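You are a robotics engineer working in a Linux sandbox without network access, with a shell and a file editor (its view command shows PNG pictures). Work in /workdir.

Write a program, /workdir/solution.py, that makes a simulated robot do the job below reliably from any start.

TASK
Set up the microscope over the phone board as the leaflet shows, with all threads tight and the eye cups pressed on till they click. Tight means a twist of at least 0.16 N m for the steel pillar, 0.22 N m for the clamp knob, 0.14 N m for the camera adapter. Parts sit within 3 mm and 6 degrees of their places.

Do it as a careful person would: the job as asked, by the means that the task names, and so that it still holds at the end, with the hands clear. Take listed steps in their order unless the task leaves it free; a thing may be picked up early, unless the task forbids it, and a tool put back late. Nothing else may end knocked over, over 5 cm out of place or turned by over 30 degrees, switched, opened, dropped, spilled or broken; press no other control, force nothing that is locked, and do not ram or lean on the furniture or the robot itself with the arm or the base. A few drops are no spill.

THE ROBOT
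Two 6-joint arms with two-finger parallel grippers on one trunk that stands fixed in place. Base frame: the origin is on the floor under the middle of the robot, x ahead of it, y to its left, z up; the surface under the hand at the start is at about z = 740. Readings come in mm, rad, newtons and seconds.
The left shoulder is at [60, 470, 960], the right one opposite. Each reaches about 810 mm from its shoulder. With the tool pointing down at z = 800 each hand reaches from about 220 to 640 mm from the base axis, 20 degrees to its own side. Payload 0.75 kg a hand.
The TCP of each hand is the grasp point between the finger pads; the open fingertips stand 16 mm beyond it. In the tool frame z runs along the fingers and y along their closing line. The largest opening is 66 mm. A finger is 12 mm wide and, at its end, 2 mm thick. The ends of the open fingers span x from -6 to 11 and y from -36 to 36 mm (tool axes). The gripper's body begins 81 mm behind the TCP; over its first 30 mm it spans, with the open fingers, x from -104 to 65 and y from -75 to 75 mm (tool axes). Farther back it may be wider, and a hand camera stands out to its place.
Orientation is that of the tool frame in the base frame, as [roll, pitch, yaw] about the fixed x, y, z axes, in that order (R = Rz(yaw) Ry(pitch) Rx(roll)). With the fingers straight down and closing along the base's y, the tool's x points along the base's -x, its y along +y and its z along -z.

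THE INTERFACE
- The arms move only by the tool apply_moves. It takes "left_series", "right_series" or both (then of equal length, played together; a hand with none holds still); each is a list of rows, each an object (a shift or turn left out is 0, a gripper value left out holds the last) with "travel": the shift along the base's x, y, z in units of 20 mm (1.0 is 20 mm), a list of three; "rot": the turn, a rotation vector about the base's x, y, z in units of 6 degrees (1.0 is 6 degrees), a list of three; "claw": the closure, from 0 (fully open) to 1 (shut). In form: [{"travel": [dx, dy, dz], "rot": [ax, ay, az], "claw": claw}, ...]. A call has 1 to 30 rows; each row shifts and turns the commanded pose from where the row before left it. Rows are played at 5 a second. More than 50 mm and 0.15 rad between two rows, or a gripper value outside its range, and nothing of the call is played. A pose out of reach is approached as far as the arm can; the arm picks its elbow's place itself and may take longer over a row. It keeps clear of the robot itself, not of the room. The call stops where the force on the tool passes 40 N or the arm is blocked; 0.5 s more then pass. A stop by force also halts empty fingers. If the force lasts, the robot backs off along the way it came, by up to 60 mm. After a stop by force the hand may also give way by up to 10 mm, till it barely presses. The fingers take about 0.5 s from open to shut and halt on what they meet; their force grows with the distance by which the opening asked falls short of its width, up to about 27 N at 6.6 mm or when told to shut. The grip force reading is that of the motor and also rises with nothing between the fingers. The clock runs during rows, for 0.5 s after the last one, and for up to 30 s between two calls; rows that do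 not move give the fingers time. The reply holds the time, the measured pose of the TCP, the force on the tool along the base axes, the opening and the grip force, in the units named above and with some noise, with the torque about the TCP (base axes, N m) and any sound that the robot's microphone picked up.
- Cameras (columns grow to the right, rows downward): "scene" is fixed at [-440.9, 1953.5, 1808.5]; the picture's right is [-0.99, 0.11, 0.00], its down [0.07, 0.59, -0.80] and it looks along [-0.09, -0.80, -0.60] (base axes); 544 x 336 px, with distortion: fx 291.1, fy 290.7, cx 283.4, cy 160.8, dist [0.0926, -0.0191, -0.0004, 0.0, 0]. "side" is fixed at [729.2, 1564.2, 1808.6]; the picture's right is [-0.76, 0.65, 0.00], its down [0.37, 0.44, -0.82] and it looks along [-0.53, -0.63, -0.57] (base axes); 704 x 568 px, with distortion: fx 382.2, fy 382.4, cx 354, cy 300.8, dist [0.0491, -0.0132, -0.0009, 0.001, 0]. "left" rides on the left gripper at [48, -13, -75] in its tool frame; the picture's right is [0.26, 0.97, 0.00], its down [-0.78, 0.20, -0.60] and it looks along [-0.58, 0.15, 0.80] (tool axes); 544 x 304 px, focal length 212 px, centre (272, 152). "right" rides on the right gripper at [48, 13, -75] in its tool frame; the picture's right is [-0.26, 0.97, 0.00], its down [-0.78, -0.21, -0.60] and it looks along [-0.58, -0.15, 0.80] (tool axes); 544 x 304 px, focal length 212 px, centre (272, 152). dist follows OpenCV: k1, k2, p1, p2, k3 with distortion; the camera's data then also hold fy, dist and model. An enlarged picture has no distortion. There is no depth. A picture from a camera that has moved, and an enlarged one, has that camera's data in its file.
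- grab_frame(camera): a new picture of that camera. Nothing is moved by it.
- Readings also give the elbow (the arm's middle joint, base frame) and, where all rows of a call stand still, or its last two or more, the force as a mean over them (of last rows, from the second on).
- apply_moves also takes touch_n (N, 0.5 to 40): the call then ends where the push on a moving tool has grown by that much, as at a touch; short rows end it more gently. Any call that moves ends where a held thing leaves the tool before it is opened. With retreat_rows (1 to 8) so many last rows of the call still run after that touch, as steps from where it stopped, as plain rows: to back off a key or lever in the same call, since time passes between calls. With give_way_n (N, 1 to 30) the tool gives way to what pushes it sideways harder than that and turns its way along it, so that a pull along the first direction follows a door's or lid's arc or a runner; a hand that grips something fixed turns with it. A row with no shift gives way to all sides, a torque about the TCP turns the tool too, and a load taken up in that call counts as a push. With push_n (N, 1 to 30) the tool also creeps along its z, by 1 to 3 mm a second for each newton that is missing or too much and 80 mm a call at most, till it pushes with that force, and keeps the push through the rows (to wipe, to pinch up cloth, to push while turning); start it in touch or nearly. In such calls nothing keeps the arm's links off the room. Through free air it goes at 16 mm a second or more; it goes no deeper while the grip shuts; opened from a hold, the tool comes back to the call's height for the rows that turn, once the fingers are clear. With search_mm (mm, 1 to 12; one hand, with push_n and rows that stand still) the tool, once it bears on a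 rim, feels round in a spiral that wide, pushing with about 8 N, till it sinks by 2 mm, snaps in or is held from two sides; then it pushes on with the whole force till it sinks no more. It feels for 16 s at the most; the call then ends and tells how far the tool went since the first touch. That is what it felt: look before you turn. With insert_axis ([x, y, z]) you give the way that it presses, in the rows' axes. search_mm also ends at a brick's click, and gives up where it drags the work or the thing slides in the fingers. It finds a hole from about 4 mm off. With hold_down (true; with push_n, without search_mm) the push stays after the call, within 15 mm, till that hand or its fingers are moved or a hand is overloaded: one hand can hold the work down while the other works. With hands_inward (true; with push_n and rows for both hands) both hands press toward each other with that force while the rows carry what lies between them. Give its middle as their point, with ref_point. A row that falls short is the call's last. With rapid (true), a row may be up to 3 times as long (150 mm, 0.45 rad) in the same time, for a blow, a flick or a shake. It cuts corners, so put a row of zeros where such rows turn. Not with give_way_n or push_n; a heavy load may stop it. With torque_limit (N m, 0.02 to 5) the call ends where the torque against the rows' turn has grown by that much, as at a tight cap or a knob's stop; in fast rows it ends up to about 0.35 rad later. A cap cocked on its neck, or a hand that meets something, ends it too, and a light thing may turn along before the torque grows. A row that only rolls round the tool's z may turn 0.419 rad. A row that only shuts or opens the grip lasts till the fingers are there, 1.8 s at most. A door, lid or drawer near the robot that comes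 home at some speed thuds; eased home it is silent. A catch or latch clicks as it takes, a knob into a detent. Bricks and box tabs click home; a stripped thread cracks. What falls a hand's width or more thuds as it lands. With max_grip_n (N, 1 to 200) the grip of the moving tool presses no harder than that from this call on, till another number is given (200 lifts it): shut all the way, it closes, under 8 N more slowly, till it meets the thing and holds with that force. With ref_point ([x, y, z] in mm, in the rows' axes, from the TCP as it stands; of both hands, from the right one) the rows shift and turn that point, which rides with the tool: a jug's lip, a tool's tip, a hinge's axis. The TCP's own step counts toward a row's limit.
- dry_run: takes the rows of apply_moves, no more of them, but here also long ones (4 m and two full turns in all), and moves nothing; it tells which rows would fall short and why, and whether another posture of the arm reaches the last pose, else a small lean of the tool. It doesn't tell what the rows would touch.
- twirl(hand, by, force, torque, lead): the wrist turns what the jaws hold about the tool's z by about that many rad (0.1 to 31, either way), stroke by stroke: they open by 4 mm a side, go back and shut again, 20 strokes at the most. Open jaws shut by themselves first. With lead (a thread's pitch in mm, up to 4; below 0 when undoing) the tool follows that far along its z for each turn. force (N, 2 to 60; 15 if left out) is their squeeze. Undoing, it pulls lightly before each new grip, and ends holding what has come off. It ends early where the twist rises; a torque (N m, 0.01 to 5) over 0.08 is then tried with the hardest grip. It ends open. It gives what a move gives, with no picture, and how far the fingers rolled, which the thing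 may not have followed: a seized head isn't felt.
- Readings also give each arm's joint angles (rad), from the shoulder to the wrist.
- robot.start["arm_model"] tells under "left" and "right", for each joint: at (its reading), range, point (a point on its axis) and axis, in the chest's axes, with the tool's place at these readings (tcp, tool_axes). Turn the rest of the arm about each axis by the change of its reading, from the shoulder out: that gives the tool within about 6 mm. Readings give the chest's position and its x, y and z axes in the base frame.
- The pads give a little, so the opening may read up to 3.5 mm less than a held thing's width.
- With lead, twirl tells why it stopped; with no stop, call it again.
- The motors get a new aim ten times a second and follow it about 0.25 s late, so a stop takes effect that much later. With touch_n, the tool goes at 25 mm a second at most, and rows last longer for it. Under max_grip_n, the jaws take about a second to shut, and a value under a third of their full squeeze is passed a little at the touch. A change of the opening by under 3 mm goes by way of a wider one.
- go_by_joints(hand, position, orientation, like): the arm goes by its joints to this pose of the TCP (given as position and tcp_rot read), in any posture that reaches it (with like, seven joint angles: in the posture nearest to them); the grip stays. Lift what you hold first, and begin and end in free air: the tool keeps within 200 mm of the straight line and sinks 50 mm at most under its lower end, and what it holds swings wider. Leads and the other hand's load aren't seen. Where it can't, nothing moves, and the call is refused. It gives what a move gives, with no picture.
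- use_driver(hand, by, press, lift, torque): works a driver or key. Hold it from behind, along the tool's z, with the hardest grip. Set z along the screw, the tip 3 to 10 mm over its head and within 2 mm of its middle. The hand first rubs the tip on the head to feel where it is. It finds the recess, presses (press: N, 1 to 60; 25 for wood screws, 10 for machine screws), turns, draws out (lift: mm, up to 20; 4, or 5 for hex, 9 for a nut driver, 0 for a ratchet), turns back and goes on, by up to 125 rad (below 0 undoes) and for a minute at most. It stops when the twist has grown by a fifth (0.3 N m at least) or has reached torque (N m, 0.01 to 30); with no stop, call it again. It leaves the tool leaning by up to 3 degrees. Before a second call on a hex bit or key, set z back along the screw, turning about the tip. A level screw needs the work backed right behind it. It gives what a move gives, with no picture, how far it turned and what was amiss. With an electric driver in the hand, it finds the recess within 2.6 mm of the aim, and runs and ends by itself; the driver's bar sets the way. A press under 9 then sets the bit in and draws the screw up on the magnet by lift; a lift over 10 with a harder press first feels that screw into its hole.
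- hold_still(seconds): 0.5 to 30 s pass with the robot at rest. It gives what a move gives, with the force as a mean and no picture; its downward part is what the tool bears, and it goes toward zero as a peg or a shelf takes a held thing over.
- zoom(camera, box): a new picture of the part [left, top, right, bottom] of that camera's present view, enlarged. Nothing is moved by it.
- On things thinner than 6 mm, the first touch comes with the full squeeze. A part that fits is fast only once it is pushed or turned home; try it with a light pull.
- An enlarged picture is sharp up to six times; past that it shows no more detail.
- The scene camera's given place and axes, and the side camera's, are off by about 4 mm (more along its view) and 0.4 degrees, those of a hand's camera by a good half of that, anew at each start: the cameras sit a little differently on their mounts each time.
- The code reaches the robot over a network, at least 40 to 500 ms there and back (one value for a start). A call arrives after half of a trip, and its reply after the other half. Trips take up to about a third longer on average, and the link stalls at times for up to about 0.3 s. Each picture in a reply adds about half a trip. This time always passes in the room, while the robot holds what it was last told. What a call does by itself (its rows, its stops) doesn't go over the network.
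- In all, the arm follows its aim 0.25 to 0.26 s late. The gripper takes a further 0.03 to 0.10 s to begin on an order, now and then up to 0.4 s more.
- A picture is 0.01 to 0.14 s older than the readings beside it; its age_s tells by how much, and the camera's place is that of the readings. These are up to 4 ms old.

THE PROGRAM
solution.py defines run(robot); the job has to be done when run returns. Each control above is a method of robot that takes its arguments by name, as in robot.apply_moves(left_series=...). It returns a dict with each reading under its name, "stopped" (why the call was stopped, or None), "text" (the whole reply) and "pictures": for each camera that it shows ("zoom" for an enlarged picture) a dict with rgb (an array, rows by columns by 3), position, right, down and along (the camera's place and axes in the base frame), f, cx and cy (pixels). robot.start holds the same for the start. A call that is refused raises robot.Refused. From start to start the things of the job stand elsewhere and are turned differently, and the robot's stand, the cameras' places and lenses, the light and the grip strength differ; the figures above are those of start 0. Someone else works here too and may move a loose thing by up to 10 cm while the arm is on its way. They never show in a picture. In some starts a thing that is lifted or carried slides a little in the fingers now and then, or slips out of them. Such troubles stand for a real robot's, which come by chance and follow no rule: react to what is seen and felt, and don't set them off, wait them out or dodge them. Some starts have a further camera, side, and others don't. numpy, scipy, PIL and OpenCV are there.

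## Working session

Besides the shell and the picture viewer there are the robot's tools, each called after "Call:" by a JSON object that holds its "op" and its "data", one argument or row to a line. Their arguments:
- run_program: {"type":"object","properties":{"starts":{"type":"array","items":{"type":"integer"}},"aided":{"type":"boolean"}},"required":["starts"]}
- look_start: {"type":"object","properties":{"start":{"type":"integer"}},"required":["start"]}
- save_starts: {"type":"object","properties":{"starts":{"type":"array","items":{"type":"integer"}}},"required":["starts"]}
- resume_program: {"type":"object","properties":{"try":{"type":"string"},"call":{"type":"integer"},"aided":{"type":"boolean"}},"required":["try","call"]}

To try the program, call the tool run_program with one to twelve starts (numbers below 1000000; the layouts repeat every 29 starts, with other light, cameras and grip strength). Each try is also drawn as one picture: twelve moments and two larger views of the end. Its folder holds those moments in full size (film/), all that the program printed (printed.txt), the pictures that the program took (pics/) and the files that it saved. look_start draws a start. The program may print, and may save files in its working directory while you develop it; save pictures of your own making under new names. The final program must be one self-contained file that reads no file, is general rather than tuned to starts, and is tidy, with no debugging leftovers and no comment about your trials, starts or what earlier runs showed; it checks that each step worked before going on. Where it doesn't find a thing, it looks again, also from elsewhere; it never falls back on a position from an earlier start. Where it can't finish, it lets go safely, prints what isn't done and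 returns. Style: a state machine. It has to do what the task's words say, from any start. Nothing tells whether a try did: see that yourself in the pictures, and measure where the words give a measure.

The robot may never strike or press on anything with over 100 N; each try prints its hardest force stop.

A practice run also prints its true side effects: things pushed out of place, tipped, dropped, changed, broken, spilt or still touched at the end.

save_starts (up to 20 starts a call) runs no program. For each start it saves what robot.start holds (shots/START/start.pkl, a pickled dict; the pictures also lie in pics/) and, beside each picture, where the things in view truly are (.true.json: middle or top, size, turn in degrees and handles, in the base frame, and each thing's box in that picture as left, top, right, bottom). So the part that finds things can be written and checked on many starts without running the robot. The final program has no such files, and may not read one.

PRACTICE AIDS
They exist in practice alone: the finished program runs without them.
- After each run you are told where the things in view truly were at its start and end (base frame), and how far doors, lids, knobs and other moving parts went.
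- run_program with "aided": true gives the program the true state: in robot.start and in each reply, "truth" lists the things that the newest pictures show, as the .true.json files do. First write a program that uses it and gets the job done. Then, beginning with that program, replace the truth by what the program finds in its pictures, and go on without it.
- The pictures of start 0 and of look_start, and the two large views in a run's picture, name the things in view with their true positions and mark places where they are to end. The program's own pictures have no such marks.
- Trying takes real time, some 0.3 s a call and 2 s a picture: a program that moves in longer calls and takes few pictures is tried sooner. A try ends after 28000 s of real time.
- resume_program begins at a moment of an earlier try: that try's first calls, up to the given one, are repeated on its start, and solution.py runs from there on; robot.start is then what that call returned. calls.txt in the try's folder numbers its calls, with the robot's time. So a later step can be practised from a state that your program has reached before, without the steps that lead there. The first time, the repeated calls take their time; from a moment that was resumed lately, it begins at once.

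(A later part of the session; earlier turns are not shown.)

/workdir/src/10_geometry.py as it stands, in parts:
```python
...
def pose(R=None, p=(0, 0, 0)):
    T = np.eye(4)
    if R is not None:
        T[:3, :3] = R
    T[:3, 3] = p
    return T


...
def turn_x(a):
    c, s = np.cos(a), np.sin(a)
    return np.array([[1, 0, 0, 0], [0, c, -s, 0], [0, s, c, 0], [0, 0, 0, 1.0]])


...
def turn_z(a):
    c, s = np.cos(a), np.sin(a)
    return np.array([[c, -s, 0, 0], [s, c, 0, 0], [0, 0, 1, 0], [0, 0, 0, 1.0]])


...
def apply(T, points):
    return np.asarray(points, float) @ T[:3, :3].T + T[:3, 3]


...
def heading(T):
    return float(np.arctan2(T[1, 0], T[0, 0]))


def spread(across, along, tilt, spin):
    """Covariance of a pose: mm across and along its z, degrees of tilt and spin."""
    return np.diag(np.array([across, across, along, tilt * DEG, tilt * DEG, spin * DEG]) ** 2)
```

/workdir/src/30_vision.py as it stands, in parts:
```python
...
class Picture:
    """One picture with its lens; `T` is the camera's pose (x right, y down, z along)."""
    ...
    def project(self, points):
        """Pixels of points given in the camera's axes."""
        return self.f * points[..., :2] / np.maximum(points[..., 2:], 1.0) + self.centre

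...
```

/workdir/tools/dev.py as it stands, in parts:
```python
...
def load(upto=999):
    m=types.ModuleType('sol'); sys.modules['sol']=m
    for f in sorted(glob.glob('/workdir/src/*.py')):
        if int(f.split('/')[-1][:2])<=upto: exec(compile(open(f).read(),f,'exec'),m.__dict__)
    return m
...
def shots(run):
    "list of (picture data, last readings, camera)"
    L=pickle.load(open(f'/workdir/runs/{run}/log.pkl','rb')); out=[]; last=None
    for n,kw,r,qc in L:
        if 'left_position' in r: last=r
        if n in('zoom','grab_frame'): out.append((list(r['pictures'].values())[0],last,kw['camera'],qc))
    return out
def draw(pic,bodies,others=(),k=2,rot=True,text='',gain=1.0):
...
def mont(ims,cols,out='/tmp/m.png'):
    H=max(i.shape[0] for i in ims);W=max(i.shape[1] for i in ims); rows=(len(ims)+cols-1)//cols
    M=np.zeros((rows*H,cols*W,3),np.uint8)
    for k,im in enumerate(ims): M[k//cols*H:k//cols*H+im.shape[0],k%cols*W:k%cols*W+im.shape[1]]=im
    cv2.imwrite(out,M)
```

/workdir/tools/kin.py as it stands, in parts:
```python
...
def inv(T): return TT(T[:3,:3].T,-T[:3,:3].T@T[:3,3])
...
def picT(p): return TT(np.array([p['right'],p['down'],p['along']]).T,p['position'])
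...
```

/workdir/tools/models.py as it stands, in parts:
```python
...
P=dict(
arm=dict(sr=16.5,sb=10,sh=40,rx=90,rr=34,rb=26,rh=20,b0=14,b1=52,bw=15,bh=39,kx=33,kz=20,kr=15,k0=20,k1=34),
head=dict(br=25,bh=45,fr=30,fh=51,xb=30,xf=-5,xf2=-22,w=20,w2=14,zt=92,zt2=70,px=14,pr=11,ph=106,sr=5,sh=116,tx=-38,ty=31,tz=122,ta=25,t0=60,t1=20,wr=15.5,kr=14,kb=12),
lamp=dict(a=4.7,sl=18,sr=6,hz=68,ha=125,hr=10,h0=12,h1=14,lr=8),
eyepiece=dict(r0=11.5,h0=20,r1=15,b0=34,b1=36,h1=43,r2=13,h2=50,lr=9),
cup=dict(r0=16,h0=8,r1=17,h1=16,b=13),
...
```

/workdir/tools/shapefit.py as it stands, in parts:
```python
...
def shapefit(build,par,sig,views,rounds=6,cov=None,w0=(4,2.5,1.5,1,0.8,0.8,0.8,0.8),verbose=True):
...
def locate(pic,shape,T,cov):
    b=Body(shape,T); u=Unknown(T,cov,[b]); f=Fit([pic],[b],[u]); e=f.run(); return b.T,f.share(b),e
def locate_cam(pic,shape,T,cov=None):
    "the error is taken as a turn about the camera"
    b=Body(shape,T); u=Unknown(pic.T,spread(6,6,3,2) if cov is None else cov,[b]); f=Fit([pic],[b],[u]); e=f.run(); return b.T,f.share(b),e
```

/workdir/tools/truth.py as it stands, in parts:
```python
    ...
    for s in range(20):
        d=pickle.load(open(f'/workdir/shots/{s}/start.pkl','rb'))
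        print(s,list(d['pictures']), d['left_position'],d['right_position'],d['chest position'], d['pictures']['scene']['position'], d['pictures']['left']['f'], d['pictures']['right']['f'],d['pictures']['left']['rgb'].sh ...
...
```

View /tmp/m.png

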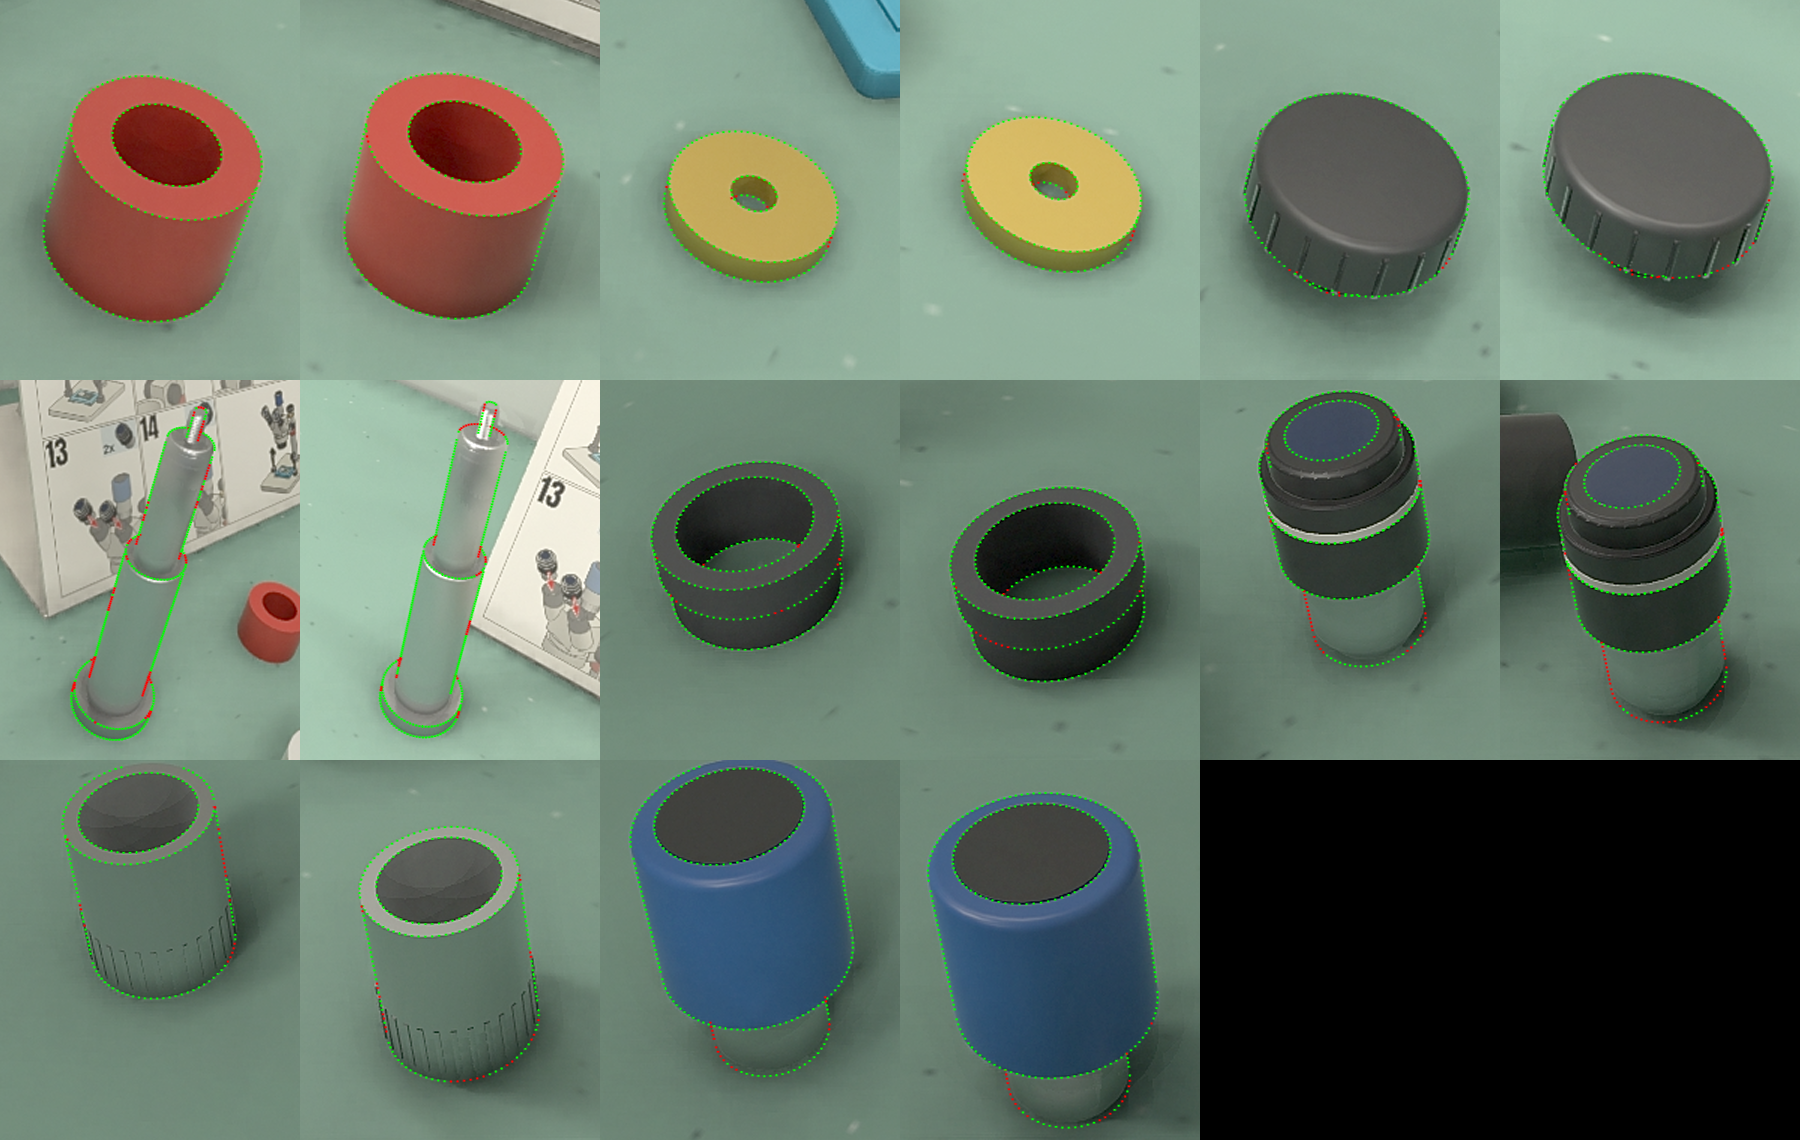

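```bash
cd /workdir; cat > /tmp/f2.py <<'EOF'
import sys; sys.path.insert(0,'/workdir/tools')
from models import *
import models
a=shots('008_start0'); b=shots('009_start3')
def best(pic,sh,Ts):
    r=[locate_cam(pic,sh,T,spread(5,5,2.5,1.5)) for T in Ts]; T=max(r,key=lambda x:x[2])[0]
    return locate(pic,sh,T,spread(3,3,2,3))[0]
def cen(sh,p,R): 
    T=pose(R[:3,:3]); return pose(R[:3,:3],np.array(p)-R[:3,:3]@sh.middle)
JOBS=dict(arm=(a,(9,10,11),(533,160,760),[turn_z((-79+k)*DEG) for k in (90,-90)],'sh'),
 head=(b,range(19,25),(570,-244,804),[turn_z((90+k)*DEG) for k in (90,-90)],'br'),
 mat=(a,(18,19,20),(319,42,744.5),[turn_z((-136+90)*DEG)],'b'),
 board=(a,(0,1,2),(395,301,754.5),[turn_z((-53+k)*DEG) for k in (90,-90)],'b'),
 lamp=(a,(27,29),(281,-260,748),[turn_z(k*DEG)@turn_x(s*87*DEG) for k in range(0,360,15) for s in (1,-1)],'hr'))
ims=[]
for n,(S_,idx,p,Rs,fix) in JOBS.items():
    views=[]; build=getattr(models,n); sh=build(**P[n])
    for i in idx:
        pic=Picture(S_[i][0],picT(S_[i][0])); T=best(pic,sh,[cen(sh,p,R) for R in Rs]); views.append((pic,T))
    print(n,heading(T)/DEG,T[:3,:3].round(2).tolist()); par,B=shapefit(build,P[n],{'*':3 if n=='head' else 2,fix:0,'ha':8,'ta':5},views,rounds=14,cov=spread(10,10,3,3),w0=(6,5,4,4,3,2.5,2,1.5,1.2,1))
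    print({k:round(float(v),2) for k,v in par.items()})
    for (pic,_),bb in list(zip(views,B))[-(4 if n=='head' else 2):]:
        im=draw(pic,[bb],k=1.5,gain=1.6,text=n); c=pic.project(apply(inv(pic.T)@bb.T,bb.shape.middle)); x=int(np.clip((543-c[0])*1.5-225,0,816-450)); ims.append(im[:,x:x+450])
mont(ims,4)
EOF
time python3 /tmp/f2.py
```

```text
arm 5.515917848313865 [[0.99, -0.1, -0.05], [0.1, 0.99, -0.04], [0.06, 0.04, 1.0]]
sr=17.98(0.21), sb=9.92(0.22), rx=90.11(0.92), rr=33.08(0.29), rb=25.15(0.22), rh=17.98(0.37), b0=13.27(0.58), b1=55.79(0.77), bw=15.93(0.28), bh=38.10(0.54), kx=36.74(0.49), kz=20.26(0.32), kr=14.81(0.20), k0=19.82(0.28), k1=34.75(0.35)
shares [0.9  0.93 0.91]
{'sr': 17.98, 'sb': 9.92, 'sh': 40.0, 'rx': 90.11, 'rr': 33.08, 'rb': 25.15, 'rh': 17.98, 'b0': 13.27, 'b1': 55.79, 'bw': 15.93, 'bh': 38.1, 'kx': 36.74, 'kz': 20.26, 'kr': 14.81, 'k0': 19.82, 'k1': 34.75}
head 178.42931820362855 [[-1.0, -0.03, -0.01], [0.03, -1.0, -0.01], [-0.01, -0.01, 1.0]]
bh=43.23(0.55), fr=29.28(0.27), fh=51.27(0.57), xb=26.97(0.39), xf=-6.21(1.68), xf2=-26.57(1.27), w=24.69(0.27), w2=14.01(2.48), zt=92.70(0.74), zt2=71.58(2.81), px=13.01(0.54), pr=12.76(0.15), ph=109.74(0.76), sr=5.76(0.28), sh=117.64(0.87), tx=-42.19(0.63), ty=31.30(0.22), tz=119.12(0.86), ta=35.02(0.62), t0=58.88(0.53), t1=23.73(0.24), wr=15.97(0.15), kr=14.27(0.14), kb=13.57(0.37)
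shares [0.78 0.77 0.8  0.76 0.76 0.79]
{'br': 25.0, 'bh': 43.23, 'fr': 29.28, 'fh': 51.27, 'xb': 26.97, 'xf': -6.21, 'xf2': -26.57, 'w': 24.69, 'w2': 14.01, 'zt': 92.7, 'zt2': 71.58, 'px': 13.01, 'pr': 12.76, 'ph': 109.74, 'sr': 5.76, 'sh': 117.64, 'tx': -42.19, 'ty': 31.3, 'tz': 119.12, 'ta': 35.02, 't0': 58.88, 't1': 23.73, 'wr': 15.97, 'kr': 14.27, 'kb': 13.57}
mat -53.39922976982323 [[0.6, 0.8, -0.06], [-0.8, 0.6, 0.0], [0.04, 0.04, 1.0]]
a=27.94(0.22), h=6.17(0.70), c=4.94(0.79), ix=14.40(0.24), iy=30.60(0.22), w=0.12(0.25), rh=1.08(0.39), al=13.95(0.78)
shares [0.94 0.91 0.89]
{'a': 27.94, 'b': 44.0, 'h': 6.17, 'c': 4.94, 'ix': 14.4, 'iy': 30.6, 'w': 0.12, 'rh': 1.08, 'al': 13.95}
board 31.012747409728476 [[0.86, -0.52, -0.03], [0.51, 0.86, -0.04], [0.05, 0.02, 1.0]]
a=12.90(0.10), h=3.25(0.22), s0=4.14(0.40), s1=24.71(0.14), sw=12.95(0.12), sh=3.39(0.25), c0=-13.97(0.27), c1=-1.80(0.23), cw=6.04(0.15), ch=3.99(0.31)
shares [0.89 0.87 0.83]
{'a': 12.9, 'b': 29.0, 'h': 3.25, 's0': 4.14, 's1': 24.71, 'sw': 12.95, 'sh': 3.39, 'c0': -13.97, 'c1': -1.8, 'cw': 6.04, 'ch': 3.99}
lamp -35.9260795758808 [[0.81, 0.03, -0.59], [-0.59, 0.02, -0.81], [-0.01, 1.0, 0.03]]
a=4.41(0.23), sl=18.12(0.67), sr=5.01(0.15), hz=67.79(1.16), ha=123.28(1.52), h0=11.70(0.44), h1=14.33(0.48), lr=8.00(2.00)
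shares [0.77 0.66]
{'a': 4.41, 'sl': 18.12, 'sr': 5.01, 'hz': 67.79, 'ha': 123.28, 'hr': 10.0, 'h0': 11.7, 'h1': 14.33, 'lr': 8.0}
real	0m31.739s
user	0m41.417s
sys	0m0.453s
```

View /tmp/m.png

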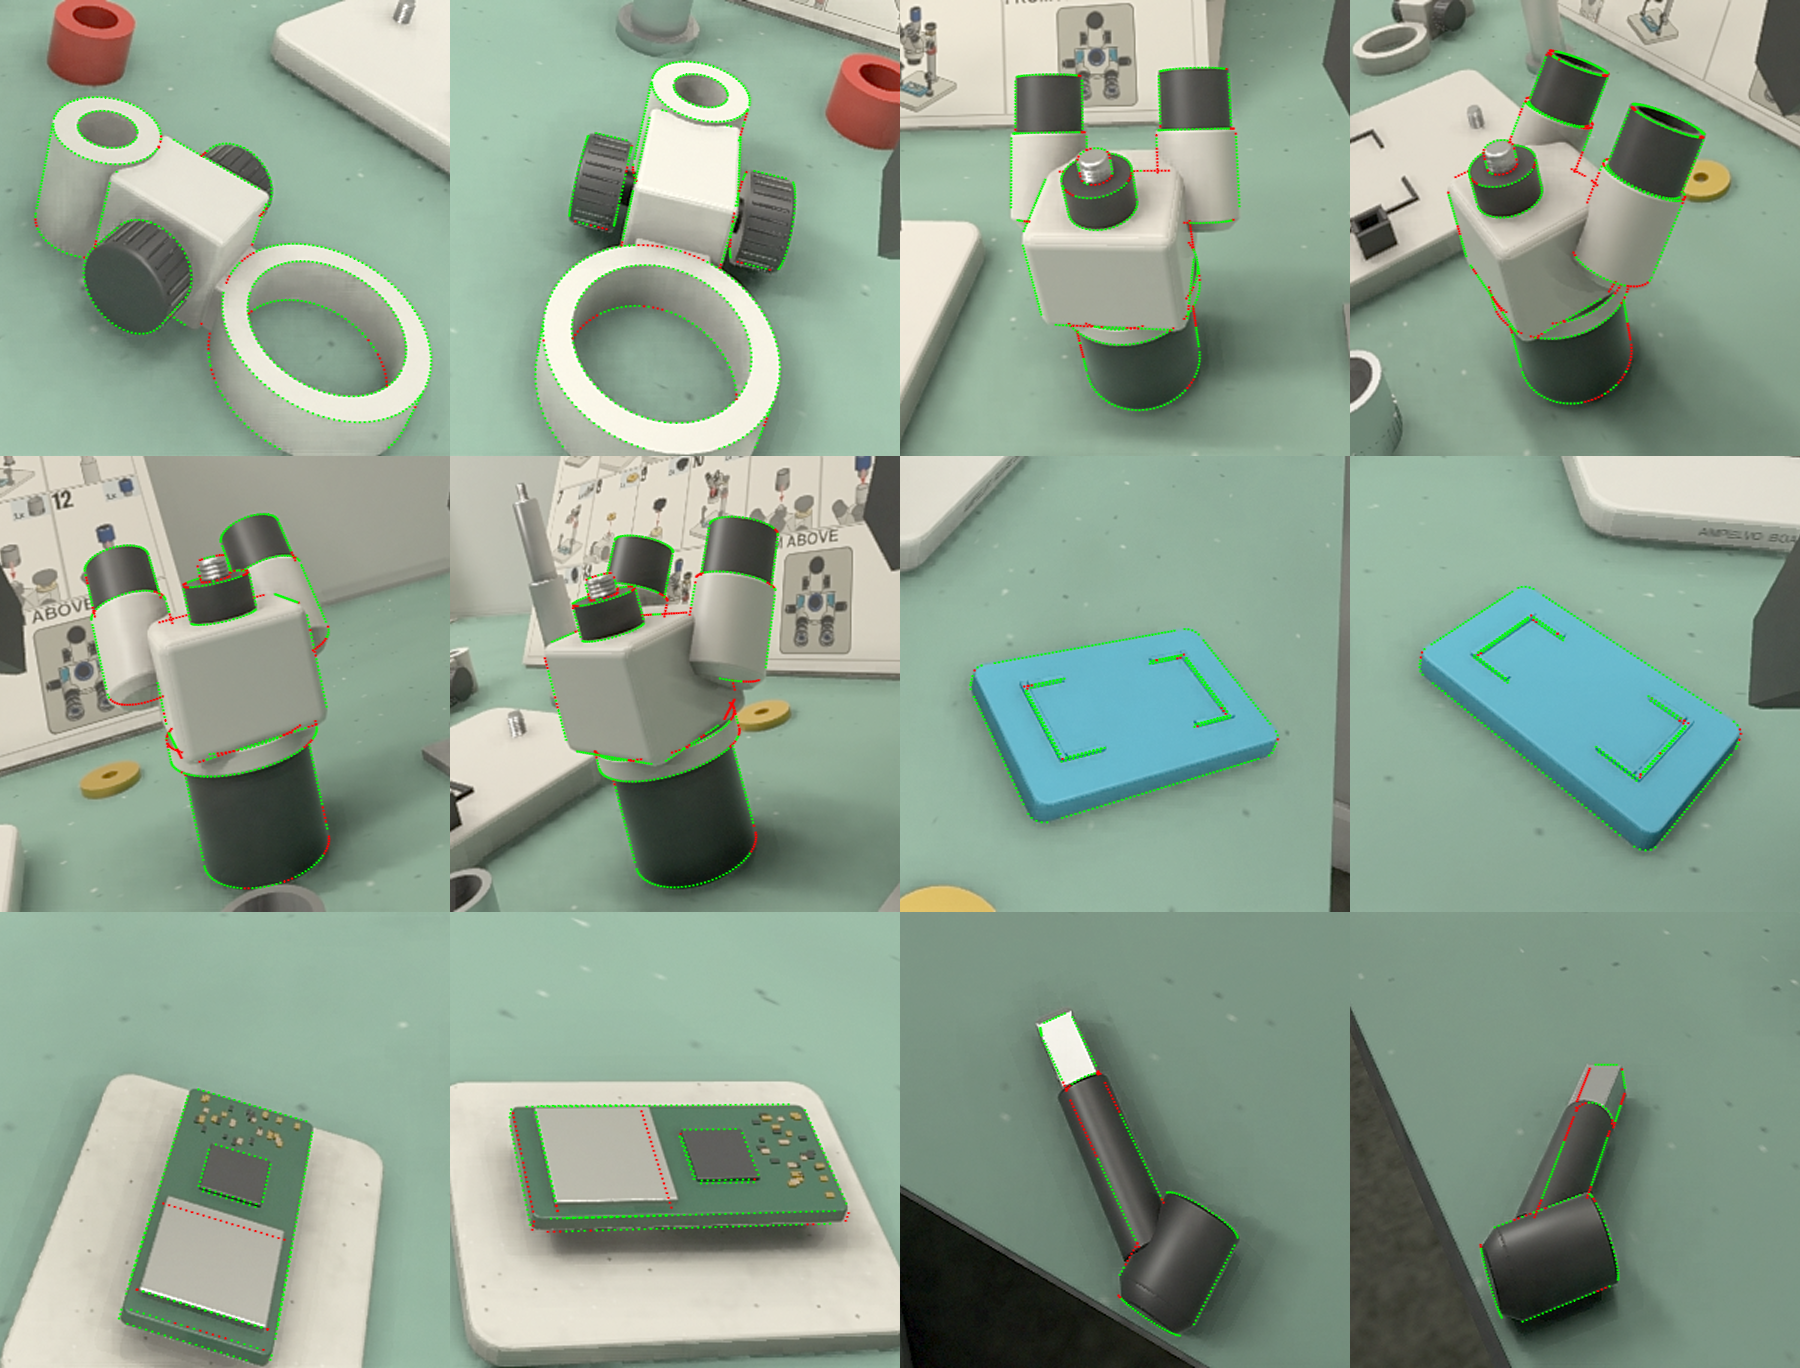

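```bash
cd /workdir; cat tools/topview.py; cat > /tmp/v.py <<'EOF'
import sys; sys.path.insert(0,'/workdir/tools')
from dev import *
ims=[]
for s,cam in ((1,'scene'),(2,'scene'),(4,'scene'),(14,'scene'),(16,'scene'),(8,'scene')):
    d=pickle.load(open(f'/workdir/shots/{s}/start.pkl','rb')); p=d['pictures'][cam]; T=np.linalg.inv(picT(p))
    k=1.6; X,Y=np.meshgrid(np.arange(950,-50,-k),np.arange(600,-850,-k),indexing='ij'); P=np.c_[X.ravel(),Y.ravel(),740+0*X.ravel()]@T[:3,:3].T+T[:3,3]
    uv=cv2.projectPoints(P,np.zeros(3),np.zeros(3),np.array([[p['f'],0,p['cx']],[0,p.get('fy',p['f']),p['cy']],[0,0,1]]),np.array(p.get('dist',[0]*5),float))[0].reshape(X.shape+(2,)).astype(np.float32)
    im=cv2.remap(p['rgb'][...,::-1],uv[...,0]-.5,uv[...,1]-.5,cv2.INTER_CUBIC)
    for x in range(0,950,100): cv2.putText(im,f'-{x}',(0,int((950-x)/k)+4),0,0.4,(0,0,255))
    for y in range(-800,600,200): cv2.putText(im,f'|{y}',(int((600-y)/k)-2,12),0,0.4,(0,0,255))
    cv2.putText(im,f"{s} {np.round(p['position'])}",(60,30),0,0.5,(255,0,0)); ims.append(cv2.resize(im,None,fx=0.7,fy=0.7,interpolation=cv2.INTER_AREA))
mont(ims,3)
EOF
python3 /tmp/v.py
```

```text
import cv2,pickle,numpy as np,sys
def proj(p,X):
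    d=X-p['position']; x=d@p['right']/(d@p['along']); y=d@p['down']/(d@p['along'])
    if 'dist' in p:
        k1,k2,p1,p2,k3=p['dist']; r2=x*x+y*y; f=1+k1*r2+k2*r2*r2
        x,y=x*f+2*p1*x*y+p2*(r2+2*x*x), y*f+p1*(r2+2*y*y)+2*p2*x*y
    u=p['f']*x+p['cx']; v=p.get('fy',p['f'])*y+p['cy']
    u[d@p['along']<0]=-99
    return u,v
def top(p,z=752,res=2.5):
    xs=np.arange(850,150,-res); ys=np.arange(550,-700,-res)
    X=np.stack(list(np.meshgrid(xs,ys,indexing='ij'))+[np.full((len(xs),len(ys)),z)],-1)
    u,v=proj(p,X)
    im=cv2.remap(p['rgb'][...,::-1].copy(),u.astype('f4'),v.astype('f4'),cv2.INTER_CUBIC)
    for x in range(200,850,100):
        for y in range(-600,600,100):
            cv2.circle(im,(int((550-y)/res),int((850-x)/res)),2 if y else 3,(0,0,255),-1)
    for sy in (470,-470): cv2.circle(im,(int((550-sy)/res),int((850-60)/res)),int(570/res),(0,255,255),1)
    return im
if __name__=='__main__':
    rows=[]
    for s in map(int,sys.argv[1:]):
        d=pickle.load(open(f'shots/{s}/start.pkl','rb'))
        r=np.hstack([top(d['pictures'][c]) for c in ('scene','side','right')]); cv2.putText(r,str(s),(5,20),0,0.7,(0,255,255),2); rows.append(r)
    cv2.imwrite('/tmp/m.png',np.vstack(rows))
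```

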